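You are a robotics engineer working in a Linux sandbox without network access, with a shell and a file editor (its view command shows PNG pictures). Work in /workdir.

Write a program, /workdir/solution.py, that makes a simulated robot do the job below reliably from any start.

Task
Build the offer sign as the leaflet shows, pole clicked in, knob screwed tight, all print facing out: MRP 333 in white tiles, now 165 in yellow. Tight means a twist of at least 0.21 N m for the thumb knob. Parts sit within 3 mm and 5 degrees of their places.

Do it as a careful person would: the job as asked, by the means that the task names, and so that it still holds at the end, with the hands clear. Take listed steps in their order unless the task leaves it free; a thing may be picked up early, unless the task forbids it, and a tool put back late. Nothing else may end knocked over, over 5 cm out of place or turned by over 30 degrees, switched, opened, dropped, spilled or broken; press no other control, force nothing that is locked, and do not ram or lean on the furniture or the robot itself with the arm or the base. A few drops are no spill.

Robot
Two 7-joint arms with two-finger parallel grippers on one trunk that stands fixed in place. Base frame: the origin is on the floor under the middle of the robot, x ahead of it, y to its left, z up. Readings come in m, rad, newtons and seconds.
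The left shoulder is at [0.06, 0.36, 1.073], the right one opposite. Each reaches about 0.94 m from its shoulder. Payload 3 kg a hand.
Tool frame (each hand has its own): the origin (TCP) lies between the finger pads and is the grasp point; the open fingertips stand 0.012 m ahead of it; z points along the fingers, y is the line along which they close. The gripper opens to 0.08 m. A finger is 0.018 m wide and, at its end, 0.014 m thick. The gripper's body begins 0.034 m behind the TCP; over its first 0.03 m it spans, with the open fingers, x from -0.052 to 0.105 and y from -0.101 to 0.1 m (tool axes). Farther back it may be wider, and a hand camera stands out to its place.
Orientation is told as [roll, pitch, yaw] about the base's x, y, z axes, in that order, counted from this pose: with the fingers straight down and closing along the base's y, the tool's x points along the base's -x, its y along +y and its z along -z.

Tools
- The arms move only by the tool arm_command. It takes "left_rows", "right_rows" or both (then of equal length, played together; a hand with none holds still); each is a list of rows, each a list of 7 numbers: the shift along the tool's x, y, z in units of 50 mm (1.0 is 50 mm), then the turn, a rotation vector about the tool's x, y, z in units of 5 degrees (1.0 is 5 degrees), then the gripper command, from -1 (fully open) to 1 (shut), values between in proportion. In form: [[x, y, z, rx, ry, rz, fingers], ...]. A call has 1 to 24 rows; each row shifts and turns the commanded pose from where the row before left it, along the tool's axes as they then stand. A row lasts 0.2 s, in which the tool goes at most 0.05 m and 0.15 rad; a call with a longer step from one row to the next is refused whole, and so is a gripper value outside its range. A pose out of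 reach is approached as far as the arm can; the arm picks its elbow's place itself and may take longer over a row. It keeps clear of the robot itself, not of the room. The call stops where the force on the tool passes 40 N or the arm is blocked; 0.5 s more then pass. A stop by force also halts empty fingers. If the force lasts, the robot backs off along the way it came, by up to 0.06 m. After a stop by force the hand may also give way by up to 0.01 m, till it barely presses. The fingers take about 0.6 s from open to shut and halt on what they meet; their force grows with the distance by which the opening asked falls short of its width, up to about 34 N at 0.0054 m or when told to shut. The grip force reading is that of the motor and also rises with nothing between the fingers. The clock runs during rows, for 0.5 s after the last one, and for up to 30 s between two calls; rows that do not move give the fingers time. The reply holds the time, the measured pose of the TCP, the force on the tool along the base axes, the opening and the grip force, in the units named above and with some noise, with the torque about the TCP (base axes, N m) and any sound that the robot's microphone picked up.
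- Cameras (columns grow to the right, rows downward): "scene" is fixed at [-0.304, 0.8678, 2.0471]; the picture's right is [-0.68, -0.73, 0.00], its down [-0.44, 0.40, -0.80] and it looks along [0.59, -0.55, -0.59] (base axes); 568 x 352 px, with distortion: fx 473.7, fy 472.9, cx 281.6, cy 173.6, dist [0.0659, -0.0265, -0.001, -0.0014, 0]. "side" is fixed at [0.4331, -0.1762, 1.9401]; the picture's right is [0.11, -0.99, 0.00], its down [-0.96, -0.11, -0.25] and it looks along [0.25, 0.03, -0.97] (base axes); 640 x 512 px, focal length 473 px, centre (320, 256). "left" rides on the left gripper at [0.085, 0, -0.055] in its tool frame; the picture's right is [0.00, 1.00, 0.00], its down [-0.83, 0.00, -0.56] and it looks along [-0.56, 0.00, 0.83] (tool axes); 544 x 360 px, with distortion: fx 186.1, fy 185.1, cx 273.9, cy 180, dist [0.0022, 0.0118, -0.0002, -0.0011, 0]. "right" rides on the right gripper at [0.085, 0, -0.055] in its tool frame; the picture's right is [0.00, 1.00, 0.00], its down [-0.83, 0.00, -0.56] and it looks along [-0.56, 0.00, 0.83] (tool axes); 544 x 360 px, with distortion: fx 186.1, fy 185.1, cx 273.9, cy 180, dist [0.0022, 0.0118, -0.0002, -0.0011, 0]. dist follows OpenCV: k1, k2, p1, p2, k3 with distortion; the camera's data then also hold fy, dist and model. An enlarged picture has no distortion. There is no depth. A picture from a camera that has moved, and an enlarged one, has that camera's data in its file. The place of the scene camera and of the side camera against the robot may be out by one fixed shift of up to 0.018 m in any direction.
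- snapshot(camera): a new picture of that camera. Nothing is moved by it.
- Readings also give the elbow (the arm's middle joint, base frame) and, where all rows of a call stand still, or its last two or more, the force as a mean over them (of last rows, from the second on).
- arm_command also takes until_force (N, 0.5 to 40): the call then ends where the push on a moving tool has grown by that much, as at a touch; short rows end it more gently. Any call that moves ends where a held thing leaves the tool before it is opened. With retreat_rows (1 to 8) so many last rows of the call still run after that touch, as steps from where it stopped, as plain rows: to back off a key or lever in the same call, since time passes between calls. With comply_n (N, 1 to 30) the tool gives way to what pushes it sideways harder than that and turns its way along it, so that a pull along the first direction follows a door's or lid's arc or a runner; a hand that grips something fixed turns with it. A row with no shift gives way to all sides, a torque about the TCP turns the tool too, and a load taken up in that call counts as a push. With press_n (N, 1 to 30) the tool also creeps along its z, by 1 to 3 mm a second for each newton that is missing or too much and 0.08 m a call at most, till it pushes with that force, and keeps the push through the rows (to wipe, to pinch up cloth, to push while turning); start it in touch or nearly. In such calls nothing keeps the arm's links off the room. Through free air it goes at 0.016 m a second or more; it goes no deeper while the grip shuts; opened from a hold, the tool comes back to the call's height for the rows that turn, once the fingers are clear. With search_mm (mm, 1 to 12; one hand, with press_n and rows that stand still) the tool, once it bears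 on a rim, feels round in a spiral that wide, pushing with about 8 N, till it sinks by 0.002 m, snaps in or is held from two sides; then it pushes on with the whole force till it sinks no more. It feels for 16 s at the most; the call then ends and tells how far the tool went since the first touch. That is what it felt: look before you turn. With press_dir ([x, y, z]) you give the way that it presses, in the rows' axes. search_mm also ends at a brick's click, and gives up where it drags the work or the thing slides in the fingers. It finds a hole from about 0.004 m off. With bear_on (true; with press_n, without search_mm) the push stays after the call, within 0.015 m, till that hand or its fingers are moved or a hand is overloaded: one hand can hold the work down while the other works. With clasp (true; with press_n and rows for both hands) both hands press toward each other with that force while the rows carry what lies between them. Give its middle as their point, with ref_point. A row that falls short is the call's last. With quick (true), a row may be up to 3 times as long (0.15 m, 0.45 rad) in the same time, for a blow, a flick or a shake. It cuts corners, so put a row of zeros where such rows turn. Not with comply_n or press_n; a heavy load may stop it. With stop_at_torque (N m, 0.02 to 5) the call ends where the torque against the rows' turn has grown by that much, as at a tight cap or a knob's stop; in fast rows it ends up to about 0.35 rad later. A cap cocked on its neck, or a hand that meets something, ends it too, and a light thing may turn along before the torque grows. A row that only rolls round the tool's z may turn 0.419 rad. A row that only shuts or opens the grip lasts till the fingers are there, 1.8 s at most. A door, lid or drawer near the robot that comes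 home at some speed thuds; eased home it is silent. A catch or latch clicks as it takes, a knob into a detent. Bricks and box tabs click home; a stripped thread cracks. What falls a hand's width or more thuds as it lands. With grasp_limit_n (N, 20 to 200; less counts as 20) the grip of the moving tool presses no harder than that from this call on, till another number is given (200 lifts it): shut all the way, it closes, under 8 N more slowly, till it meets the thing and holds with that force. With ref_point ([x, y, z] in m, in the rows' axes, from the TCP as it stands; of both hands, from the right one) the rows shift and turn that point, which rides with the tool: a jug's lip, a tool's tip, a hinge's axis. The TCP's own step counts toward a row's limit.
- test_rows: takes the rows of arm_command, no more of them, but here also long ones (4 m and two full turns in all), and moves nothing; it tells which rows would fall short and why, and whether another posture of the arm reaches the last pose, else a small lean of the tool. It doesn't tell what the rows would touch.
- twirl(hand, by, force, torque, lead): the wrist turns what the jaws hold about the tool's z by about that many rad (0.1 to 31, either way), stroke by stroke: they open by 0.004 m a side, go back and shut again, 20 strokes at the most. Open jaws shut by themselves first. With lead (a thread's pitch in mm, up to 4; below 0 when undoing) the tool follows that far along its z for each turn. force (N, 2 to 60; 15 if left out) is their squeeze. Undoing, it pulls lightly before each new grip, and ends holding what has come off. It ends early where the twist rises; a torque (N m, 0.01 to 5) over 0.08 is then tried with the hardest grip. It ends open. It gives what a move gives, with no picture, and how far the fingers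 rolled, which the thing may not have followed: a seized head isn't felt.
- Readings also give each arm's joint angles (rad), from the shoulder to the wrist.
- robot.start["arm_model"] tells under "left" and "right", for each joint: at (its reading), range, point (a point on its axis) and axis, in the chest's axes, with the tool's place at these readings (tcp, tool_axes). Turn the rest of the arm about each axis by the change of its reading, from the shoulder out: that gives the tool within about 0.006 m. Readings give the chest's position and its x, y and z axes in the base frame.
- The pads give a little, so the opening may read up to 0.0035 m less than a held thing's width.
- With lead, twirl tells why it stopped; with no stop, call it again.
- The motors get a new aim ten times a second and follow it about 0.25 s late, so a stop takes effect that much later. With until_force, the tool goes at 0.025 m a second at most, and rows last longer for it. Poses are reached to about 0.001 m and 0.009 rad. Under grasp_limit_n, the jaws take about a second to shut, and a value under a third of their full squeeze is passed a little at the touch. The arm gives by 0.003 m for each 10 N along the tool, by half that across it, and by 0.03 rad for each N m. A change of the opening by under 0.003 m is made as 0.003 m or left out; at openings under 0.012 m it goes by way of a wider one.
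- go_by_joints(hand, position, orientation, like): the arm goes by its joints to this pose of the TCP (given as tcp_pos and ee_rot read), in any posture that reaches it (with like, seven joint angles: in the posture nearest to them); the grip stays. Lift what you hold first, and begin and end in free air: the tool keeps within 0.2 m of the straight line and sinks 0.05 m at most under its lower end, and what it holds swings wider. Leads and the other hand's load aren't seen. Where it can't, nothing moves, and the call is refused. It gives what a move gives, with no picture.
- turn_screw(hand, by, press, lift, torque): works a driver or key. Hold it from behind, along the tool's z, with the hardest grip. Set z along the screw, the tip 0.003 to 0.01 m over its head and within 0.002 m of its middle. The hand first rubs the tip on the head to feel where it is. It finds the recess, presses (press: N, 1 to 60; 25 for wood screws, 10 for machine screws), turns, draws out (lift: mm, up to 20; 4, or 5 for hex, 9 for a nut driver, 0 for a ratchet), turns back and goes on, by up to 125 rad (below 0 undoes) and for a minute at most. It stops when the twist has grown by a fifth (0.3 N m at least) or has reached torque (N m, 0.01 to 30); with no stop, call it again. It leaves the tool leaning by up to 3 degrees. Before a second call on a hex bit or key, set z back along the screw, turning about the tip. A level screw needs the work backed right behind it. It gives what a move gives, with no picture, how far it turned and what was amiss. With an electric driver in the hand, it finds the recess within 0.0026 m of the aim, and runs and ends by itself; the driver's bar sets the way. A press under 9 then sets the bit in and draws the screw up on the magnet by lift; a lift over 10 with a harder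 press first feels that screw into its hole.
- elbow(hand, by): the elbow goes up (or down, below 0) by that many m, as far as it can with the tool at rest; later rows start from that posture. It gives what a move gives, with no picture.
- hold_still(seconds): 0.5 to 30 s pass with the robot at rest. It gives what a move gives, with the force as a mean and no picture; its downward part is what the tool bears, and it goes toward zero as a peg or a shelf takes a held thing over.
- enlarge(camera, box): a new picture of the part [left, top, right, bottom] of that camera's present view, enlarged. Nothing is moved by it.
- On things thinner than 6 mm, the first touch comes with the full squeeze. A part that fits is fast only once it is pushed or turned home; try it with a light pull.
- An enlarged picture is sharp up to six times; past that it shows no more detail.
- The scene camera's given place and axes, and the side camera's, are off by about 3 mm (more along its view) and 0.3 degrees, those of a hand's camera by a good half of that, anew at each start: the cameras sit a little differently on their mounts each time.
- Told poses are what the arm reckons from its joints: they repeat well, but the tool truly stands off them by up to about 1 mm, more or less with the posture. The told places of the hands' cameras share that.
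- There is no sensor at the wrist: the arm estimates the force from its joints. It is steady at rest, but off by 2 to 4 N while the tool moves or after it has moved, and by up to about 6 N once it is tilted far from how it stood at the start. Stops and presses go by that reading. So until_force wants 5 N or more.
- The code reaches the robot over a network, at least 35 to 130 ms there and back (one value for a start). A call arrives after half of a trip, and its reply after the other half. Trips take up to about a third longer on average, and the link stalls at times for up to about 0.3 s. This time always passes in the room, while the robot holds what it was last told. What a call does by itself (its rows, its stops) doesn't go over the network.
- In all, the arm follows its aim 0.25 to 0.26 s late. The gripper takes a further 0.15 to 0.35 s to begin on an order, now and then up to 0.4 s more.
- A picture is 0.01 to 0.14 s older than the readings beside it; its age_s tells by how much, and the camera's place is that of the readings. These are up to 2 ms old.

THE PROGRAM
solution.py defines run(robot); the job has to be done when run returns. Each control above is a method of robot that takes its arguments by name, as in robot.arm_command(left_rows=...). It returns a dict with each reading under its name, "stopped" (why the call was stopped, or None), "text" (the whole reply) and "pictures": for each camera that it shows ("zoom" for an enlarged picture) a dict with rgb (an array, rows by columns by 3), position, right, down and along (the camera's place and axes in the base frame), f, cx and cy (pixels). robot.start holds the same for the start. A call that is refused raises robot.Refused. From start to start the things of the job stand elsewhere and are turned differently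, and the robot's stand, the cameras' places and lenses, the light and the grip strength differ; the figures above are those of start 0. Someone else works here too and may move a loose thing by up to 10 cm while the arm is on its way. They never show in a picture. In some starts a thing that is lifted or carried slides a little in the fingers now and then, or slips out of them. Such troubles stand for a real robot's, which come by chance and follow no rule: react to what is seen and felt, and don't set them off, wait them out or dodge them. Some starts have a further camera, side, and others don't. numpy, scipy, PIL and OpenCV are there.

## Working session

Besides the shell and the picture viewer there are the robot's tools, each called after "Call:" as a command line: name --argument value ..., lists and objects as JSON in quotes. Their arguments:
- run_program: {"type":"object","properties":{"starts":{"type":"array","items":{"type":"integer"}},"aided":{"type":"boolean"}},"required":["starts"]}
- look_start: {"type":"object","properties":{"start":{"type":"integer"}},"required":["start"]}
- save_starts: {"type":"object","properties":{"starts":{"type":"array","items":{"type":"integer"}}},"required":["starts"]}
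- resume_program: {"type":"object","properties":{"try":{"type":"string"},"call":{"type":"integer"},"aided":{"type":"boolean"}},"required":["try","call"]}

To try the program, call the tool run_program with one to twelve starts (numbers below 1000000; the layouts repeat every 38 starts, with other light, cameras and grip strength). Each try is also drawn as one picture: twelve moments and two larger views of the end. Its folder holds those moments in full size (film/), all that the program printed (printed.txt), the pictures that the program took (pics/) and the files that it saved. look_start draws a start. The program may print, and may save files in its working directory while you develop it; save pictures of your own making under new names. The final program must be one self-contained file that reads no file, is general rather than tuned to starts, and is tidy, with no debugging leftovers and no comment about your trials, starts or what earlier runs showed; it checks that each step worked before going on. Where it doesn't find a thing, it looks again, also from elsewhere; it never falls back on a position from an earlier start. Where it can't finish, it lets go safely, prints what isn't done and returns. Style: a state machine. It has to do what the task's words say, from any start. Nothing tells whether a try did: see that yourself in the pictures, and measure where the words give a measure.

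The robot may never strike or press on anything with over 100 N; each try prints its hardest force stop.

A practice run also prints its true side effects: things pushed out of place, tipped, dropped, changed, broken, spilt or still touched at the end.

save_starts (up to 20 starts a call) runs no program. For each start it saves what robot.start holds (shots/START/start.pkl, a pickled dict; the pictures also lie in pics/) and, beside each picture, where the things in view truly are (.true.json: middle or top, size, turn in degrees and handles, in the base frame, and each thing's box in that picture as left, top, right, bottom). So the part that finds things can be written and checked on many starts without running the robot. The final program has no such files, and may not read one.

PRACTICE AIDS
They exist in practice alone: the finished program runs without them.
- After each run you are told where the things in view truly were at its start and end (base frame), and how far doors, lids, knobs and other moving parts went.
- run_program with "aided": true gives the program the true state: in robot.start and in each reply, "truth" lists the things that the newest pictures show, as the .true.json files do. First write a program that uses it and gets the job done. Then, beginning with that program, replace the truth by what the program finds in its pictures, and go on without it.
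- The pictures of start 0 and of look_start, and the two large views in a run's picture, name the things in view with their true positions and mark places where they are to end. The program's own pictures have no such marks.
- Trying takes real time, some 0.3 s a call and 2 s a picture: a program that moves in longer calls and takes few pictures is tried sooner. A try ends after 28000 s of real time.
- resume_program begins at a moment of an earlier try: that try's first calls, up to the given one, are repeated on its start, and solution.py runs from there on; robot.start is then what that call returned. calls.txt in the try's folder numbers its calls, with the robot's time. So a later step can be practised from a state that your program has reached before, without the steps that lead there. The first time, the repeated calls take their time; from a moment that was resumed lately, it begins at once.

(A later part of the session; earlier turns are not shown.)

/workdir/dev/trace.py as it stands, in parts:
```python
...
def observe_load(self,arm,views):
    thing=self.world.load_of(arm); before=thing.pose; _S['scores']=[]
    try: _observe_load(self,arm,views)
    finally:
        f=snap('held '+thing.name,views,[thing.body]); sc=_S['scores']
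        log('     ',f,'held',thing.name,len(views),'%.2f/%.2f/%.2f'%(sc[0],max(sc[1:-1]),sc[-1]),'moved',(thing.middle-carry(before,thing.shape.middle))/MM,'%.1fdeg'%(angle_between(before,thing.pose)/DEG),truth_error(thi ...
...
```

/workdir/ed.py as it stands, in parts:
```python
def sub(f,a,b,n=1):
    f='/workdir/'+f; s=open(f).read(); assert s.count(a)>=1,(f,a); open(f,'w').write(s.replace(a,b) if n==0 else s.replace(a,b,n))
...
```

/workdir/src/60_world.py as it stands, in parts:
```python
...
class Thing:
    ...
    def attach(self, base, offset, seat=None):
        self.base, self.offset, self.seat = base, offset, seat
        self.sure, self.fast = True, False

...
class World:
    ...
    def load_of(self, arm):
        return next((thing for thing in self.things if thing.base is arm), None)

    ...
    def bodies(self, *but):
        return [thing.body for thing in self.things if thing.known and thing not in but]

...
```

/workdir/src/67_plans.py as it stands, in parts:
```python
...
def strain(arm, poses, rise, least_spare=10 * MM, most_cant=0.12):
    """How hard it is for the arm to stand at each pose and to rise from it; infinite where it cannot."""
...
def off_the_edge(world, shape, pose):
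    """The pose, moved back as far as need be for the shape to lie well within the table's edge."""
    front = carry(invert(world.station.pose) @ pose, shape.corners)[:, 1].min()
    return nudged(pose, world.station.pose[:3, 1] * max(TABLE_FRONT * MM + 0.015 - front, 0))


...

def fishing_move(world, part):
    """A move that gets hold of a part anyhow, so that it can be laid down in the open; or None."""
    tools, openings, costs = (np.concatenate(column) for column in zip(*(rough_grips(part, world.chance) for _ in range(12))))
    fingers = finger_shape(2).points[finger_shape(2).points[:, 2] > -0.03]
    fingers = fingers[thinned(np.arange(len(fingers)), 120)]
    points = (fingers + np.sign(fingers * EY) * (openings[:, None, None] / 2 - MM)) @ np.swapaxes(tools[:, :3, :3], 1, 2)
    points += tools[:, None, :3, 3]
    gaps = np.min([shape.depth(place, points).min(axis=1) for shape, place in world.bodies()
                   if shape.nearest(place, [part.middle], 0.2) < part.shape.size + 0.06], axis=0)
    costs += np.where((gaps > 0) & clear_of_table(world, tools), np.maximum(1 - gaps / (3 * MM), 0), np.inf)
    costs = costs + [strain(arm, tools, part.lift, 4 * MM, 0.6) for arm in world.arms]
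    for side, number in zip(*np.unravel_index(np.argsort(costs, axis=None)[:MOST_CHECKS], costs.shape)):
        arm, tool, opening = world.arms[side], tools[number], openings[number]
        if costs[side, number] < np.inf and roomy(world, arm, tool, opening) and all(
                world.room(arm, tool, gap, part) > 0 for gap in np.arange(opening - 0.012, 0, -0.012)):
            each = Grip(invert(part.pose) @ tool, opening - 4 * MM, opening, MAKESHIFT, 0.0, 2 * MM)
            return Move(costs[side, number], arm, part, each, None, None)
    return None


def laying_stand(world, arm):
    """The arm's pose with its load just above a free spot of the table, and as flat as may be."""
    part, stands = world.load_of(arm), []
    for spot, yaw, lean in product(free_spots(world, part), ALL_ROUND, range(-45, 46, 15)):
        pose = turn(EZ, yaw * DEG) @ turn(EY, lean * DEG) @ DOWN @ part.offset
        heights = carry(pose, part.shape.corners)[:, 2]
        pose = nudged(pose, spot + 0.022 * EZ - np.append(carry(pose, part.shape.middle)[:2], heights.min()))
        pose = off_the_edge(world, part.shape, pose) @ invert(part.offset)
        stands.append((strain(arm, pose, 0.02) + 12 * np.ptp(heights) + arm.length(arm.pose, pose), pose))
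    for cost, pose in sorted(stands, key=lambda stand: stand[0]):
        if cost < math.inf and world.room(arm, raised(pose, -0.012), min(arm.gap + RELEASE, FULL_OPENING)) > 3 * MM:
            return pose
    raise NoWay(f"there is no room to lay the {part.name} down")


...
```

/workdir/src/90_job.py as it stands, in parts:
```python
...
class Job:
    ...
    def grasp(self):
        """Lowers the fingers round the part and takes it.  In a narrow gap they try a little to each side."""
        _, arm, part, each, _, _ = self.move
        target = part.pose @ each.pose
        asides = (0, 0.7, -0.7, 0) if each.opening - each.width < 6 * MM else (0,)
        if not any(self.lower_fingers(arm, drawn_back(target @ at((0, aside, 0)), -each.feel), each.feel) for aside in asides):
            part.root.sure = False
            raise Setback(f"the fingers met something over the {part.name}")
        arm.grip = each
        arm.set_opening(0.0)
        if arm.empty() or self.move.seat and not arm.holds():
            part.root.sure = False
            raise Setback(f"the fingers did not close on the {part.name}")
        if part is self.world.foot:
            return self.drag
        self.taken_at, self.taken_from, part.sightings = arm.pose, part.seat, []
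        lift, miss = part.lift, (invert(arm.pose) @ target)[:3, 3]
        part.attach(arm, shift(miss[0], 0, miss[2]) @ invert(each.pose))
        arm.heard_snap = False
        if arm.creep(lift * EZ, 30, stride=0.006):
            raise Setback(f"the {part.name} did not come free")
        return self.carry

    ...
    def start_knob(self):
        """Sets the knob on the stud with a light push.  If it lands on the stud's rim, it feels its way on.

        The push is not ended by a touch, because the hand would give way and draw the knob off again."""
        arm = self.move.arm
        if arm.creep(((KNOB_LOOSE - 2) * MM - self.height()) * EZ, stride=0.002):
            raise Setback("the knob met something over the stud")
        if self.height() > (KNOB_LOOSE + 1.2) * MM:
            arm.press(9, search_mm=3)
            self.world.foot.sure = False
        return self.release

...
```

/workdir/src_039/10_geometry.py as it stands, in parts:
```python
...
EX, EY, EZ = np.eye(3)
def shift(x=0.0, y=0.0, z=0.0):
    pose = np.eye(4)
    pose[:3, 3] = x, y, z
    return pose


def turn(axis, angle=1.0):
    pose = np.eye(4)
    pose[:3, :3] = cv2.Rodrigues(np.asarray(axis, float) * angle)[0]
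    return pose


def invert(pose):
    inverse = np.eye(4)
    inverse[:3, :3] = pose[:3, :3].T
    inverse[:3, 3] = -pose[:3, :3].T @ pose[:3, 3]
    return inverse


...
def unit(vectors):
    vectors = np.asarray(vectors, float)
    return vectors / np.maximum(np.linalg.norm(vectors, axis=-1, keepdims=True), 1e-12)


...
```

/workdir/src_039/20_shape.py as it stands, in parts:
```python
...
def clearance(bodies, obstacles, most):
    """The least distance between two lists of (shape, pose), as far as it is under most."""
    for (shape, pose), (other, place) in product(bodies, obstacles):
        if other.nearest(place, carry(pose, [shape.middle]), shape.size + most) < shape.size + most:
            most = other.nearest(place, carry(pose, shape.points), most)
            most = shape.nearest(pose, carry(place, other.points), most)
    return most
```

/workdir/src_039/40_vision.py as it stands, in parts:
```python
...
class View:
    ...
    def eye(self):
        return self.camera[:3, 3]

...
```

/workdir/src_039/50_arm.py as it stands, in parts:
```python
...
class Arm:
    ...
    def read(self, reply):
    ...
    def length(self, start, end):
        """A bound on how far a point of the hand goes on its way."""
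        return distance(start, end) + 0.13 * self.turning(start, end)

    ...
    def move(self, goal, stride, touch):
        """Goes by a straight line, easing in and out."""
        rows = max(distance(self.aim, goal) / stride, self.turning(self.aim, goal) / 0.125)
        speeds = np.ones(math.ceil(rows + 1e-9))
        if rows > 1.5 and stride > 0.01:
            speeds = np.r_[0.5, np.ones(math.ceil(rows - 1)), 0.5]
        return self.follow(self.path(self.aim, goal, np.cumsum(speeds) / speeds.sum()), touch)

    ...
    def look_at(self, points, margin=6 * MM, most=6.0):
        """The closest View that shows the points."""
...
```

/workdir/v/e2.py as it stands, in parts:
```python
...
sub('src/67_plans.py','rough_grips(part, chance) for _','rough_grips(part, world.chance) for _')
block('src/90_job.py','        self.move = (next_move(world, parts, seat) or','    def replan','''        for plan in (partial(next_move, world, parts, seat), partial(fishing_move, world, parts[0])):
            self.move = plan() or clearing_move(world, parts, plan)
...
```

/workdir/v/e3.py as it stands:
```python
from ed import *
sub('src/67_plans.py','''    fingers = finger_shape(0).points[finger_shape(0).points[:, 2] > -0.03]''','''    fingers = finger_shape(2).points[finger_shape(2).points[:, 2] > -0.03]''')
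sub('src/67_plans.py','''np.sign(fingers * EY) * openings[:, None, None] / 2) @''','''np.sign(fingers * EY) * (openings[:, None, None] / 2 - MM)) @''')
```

View /workdir/runs/041_start161/film.png

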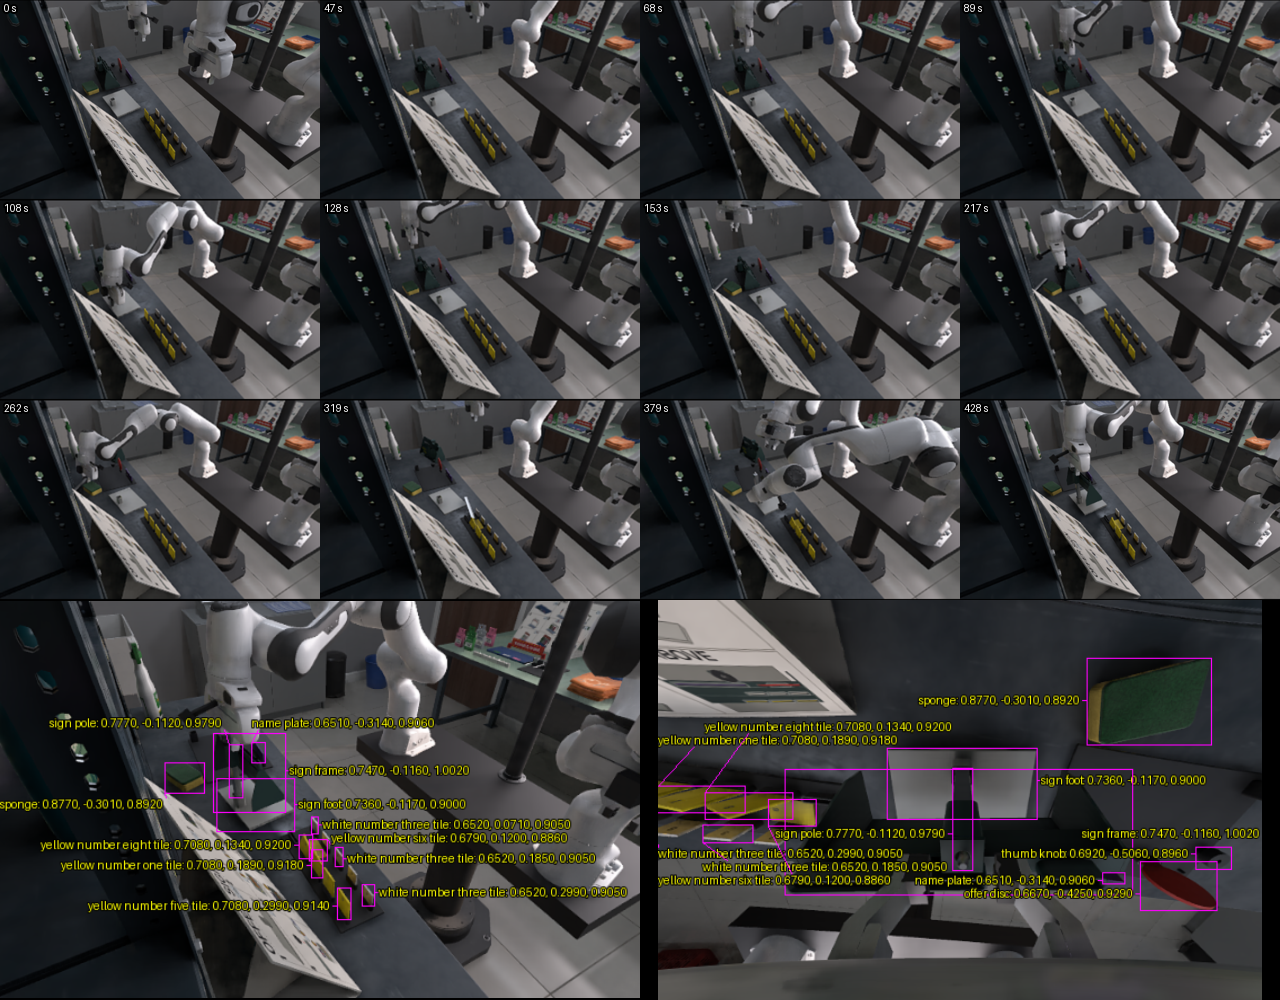

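```bash
cd /workdir && cat dev/drops.py; grep -n "^def " src/10_geometry.py src/20_shape.py src/43_fallen.py | cut -c1-150; sed -n '/^def clearance/,/^$/p' src/20_shape.py
```

```text
# practice only: opens the fingers in mid-carry, to exercise the recovery
import zlib as _zlib
_D={'armed':None,'todo':None}
DROP_WEIGHTS=[1,1,1,1,1,1,1,1,1,1,1]; DROP_COUNT=4
_carry=Job.carry
def carry_(self):
    if _D['todo'] is None:
        _D['rng']=np.random.default_rng(_zlib.crc32(self.arms[0].robot.start['pictures']['left']['rgb'].tobytes())); p=np.array(DROP_WEIGHTS,float)
        todo=sorted(_D['rng'].choice(11,DROP_COUNT,replace=False,p=p/p.sum()).tolist()); log('DROPS',todo); _D['todo']=[self.steps[n] for n in todo]
    if self.step in _D['todo']: _D['todo'].remove(self.step); _D['armed']=self.move.arm; _D['left']=int(_D['rng'].integers(2,13))
    try: return _carry(self)
    finally: _D['armed']=None
carry_.__name__='carry'; Job.carry=carry_
_route=World.route
def route(self,arm,goal):
    way=_route(self,arm,goal)
    if _D['armed'] is arm:
        rows=sum(max(distance(a,b)/.04,arm.turning(a,b)/.125)+1 for a,b in zip([arm.aim,*way],way)); _D['left']=min(_D['left'],max(1,int(rows*.8)))
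        log('      route rows %.0f'%rows,[(p[:3,3]/MM).round(0).tolist() for p in [arm.aim,*way]])
    return way
World.route=route
_follow=Arm.follow
def follow(self,poses,*a,**k):
    if _D['armed'] is not self: return _follow(self,poses,*a,**k)
    if len(poses)<_D['left']: _D['left']-=len(poses); return _follow(self,poses,*a,**k)
    _D['armed']=None; n=_D['left']; poses=poses[:n+2]
    steps=[invert(a)@b for a,b in zip([self.aim,*poses],poses)]; wide=1-2*min(self.gap+.012,.08)/.08
    rows=[[*s[:3,3]/.05,*rotation_between(np.eye(4),s)/(5*DEG),wide if i>=n-2 else 1] for i,s in enumerate(steps)]
    self.call('arm_command',**{self.side+'_rows':np.array(rows).tolist()})
    r=self.read(self.call('arm_command',**{self.side+'_rows':[[0,0,0,0,0,0,1]]})); self.aim=poses[-1]
    log('   FORCED DROP at',poses[min(n,len(poses)-1)][:3,3]/MM,'gap',self.gap); return dict(r,stopped='the held thing left the tool')
Arm.follow=follow
_give_up=Job.give_up
def give_up(self):
    r=_give_up(self)
    if self.step not in self.steps[3:]: return r
    log('   SKIPPED',self.step.name)
    for part in self.candidates(self.step):
        if part.fallen: part.attach(None,None); part.digit='x'; part.sure=True
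    gone=self.step; self.steps.remove(gone)
    if gone.digit=='3' and sum(len(self.candidates(s)) for s in self.steps[-3:-2])<sum(s.digit=='3' and not self.done(s) for s in self.steps): return r
    return self.choose
give_up.__name__='give_up'; Job.give_up=give_up
src/10_geometry.py:12:def shift(x=0.0, y=0.0, z=0.0):
src/10_geometry.py:18:def turn(axis, angle=1.0):
src/10_geometry.py:24:def invert(pose):
src/10_geometry.py:31:def carry(pose, points):
src/10_geometry.py:35:def unit(vectors):
src/10_geometry.py:40:def rotation_between(start, end):
src/10_geometry.py:45:def angle_between(start, end):
src/10_geometry.py:49:def distance(start, end):
src/10_geometry.py:53:def near(start, end, length, angle):
src/10_geometry.py:57:def nudged(pose, move=(0, 0, 0), rotation=(0, 0, 0)):
src/10_geometry.py:64:def raised(pose, height):
src/10_geometry.py:68:def drawn_back(tool, length):
src/10_geometry.py:73:def turned_about(pose, point, rotation):
src/10_geometry.py:79:def standing(position, heading):
src/10_geometry.py:84:def heading_of(pose):
src/10_geometry.py:88:def tilt_of(pose):
src/10_geometry.py:92:def righted(pose, pivot):
src/10_geometry.py:98:def wrapped(angle, period=2 * math.pi):
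src/20_shape.py:167:def clearance(bodies, obstacles, most):
src/43_fallen.py:12:def relief(bodies, spots):
src/43_fallen.py:19:def colour_support(shape, view, points):
src/43_fallen.py:26:def aspects(shape):
src/43_fallen.py:34:def glance(shape, poses, views, blur):
src/43_fallen.py:54:def posed(shape, middles, attitudes):
src/43_fallen.py:60:def scatter(shape, centre, span, views, others, chance):
src/43_fallen.py:84:def varied(shape, middles, attitudes, count, blur, chance):
src/43_fallen.py:91:def breed(shape, poses, views, others, chance):
src/43_fallen.py:111:def tumble(shape, poses, views, others, chance):
src/43_fallen.py:123:def slack(shape, pose):
src/43_fallen.py:127:def laid_flat(shape, pose):
src/43_fallen.py:135:def ink_on_face(shape, pose, view, others):
src/43_fallen.py:149:def oriented(shape, pose, views, others):
def clearance(bodies, obstacles, most):
    """The least distance between two lists of (shape, pose), as far as it is under most."""
    for (shape, pose), (other, place) in product(bodies, obstacles):
        if other.nearest(place, carry(pose, [shape.middle]), shape.size + most) < shape.size + most:
            most = other.nearest(place, carry(pose, shape.points), most)
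            most = shape.nearest(pose, carry(place, other.points), most)
    return most
```

```bash
cd /workdir && cat > v/e4.py <<'E'
from ed import *
sub('src/67_plans.py','''def fishing_move(''','''def squared(offset):
    """A part's pose in the tool's axes, once the pads have turned its nearest axis onto the line on which they close."""
    axis = max(np.vstack([offset[:3, :3].T, -offset[:3, :3].T]), key=lambda each: each[1])
    return turn(unit(np.cross(axis, EY)), math.acos(min(axis[1], 1.0))) @ offset


def fishing_move(''')
sub('src/67_plans.py','''    """The arm's pose with its load just above a free spot of the table, and as flat as may be."""
    part, stands = world.load_of(arm), []
''','''    """The arm's pose with its load just above a roomy spot of the table, and as flat as may be."""
    part, stands = world.load_of(arm), []
    others = world.bodies(part, world.station)
''')
sub('src/67_plans.py','''        pose = off_the_edge(world, part.shape, pose) @ invert(part.offset)
        stands.append((strain(arm, pose, 0.02) + 12 * np.ptp(heights) + arm.length(arm.pose, pose), pose))
''','''        pose = off_the_edge(world, part.shape, pose)
        cost = 12 * np.ptp(heights) - 20 * clearance([(part.shape, pose)], others, 0.05)
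        pose = pose @ invert(part.offset)
        stands.append((cost + strain(arm, pose, 0.02) + arm.length(arm.pose, pose), pose))
''')
sub('src/90_job.py','''        part.attach(arm, shift(miss[0], 0, miss[2]) @ invert(each.pose))
''','''        offset = shift(miss[0], 0, miss[2]) @ invert(each.pose)
        part.attach(arm, offset if self.move.seat else squared(offset))
''')
sub('src/90_job.py','''        arm = self.move.arm
        self.trying = laying_stand(self.world, arm)''','''        arm = self.move.arm
        with suppress(Setback):
            self.eyes.observe_load(arm, [arm.look_at(self.move.part.corners, 0.01)])
        self.trying = laying_stand(self.world, arm)''')
sub('dev/drops.py','DROP_COUNT=4','DROP_COUNT=3')
E
python3 v/e4.py; sed -n 18,23p src/10_geometry.py; sed -n 35,38p src/10_geometry.py; python3 - <<'E'
exec(open('/workdir/dev/core.py').read())
o=turn(EZ,.5)@turn(EX,.2)@shift(.01,0,0); print(squared(o)); print(squared(np.eye(4)))
E
cat dev/sumlog.py; rm -rf src_040; cp -r src src_040; python3 build.py dev/trace.py dev/drops.py
```

```text
def turn(axis, angle=1.0):
    pose = np.eye(4)
    pose[:3, :3] = cv2.Rodrigues(np.asarray(axis, float) * angle)[0]
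    return pose


def unit(vectors):
    vectors = np.asarray(vectors, float)
    return vectors / np.maximum(np.linalg.norm(vectors, axis=-1, keepdims=True), 1e-12)

[[ 1.   -0.    0.05  0.01]
 [ 0.    1.   -0.    0.  ]
 [-0.05  0.    1.   -0.  ]
 [ 0.    0.    0.    1.  ]]
[[1. 0. 0. 0.]
 [0. 1. 0. 0.]
 [0. 0. 1. 0.]
 [0. 0. 0. 1.]]
import sys,glob,re
for f in sorted(glob.glob(f'/workdir/runs/{sys.argv[1]}_*/log.txt')):
    L=open(f).read().split('\n'); d=f[:-7]
    last=[l for l in L if l.startswith('#')][-1]
    sb=[l.strip()[8:70] for l in L if 'SETBACK' in l]; kn=[]
    for i,l in enumerate(L):
        if l.startswith('#') and 'start_knob' in l:
            n=0
            for x in L[i+1:]:
                if x.startswith('#'): break
                n+='touch' in x
            kn.append(n-1)
    mis=[[float(x) for x in l.split()[1:]] for l in L if l.strip().startswith('misfit')]
    print(d.split('start')[1][:-1],last,'knob tries',kn,'thuds',sum('thud' in l for l in L),'worst misfit',[max(m[k] for m in mis) for k in range(3)] if mis else '', 'CRASH' if any('CRASH' in l for l in L) else '',sb[:7],len(sb) if len(sb)>7 else '',open(d+'printed.txt').read().strip().split('\n')[-1][:50])
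3051 lines
```

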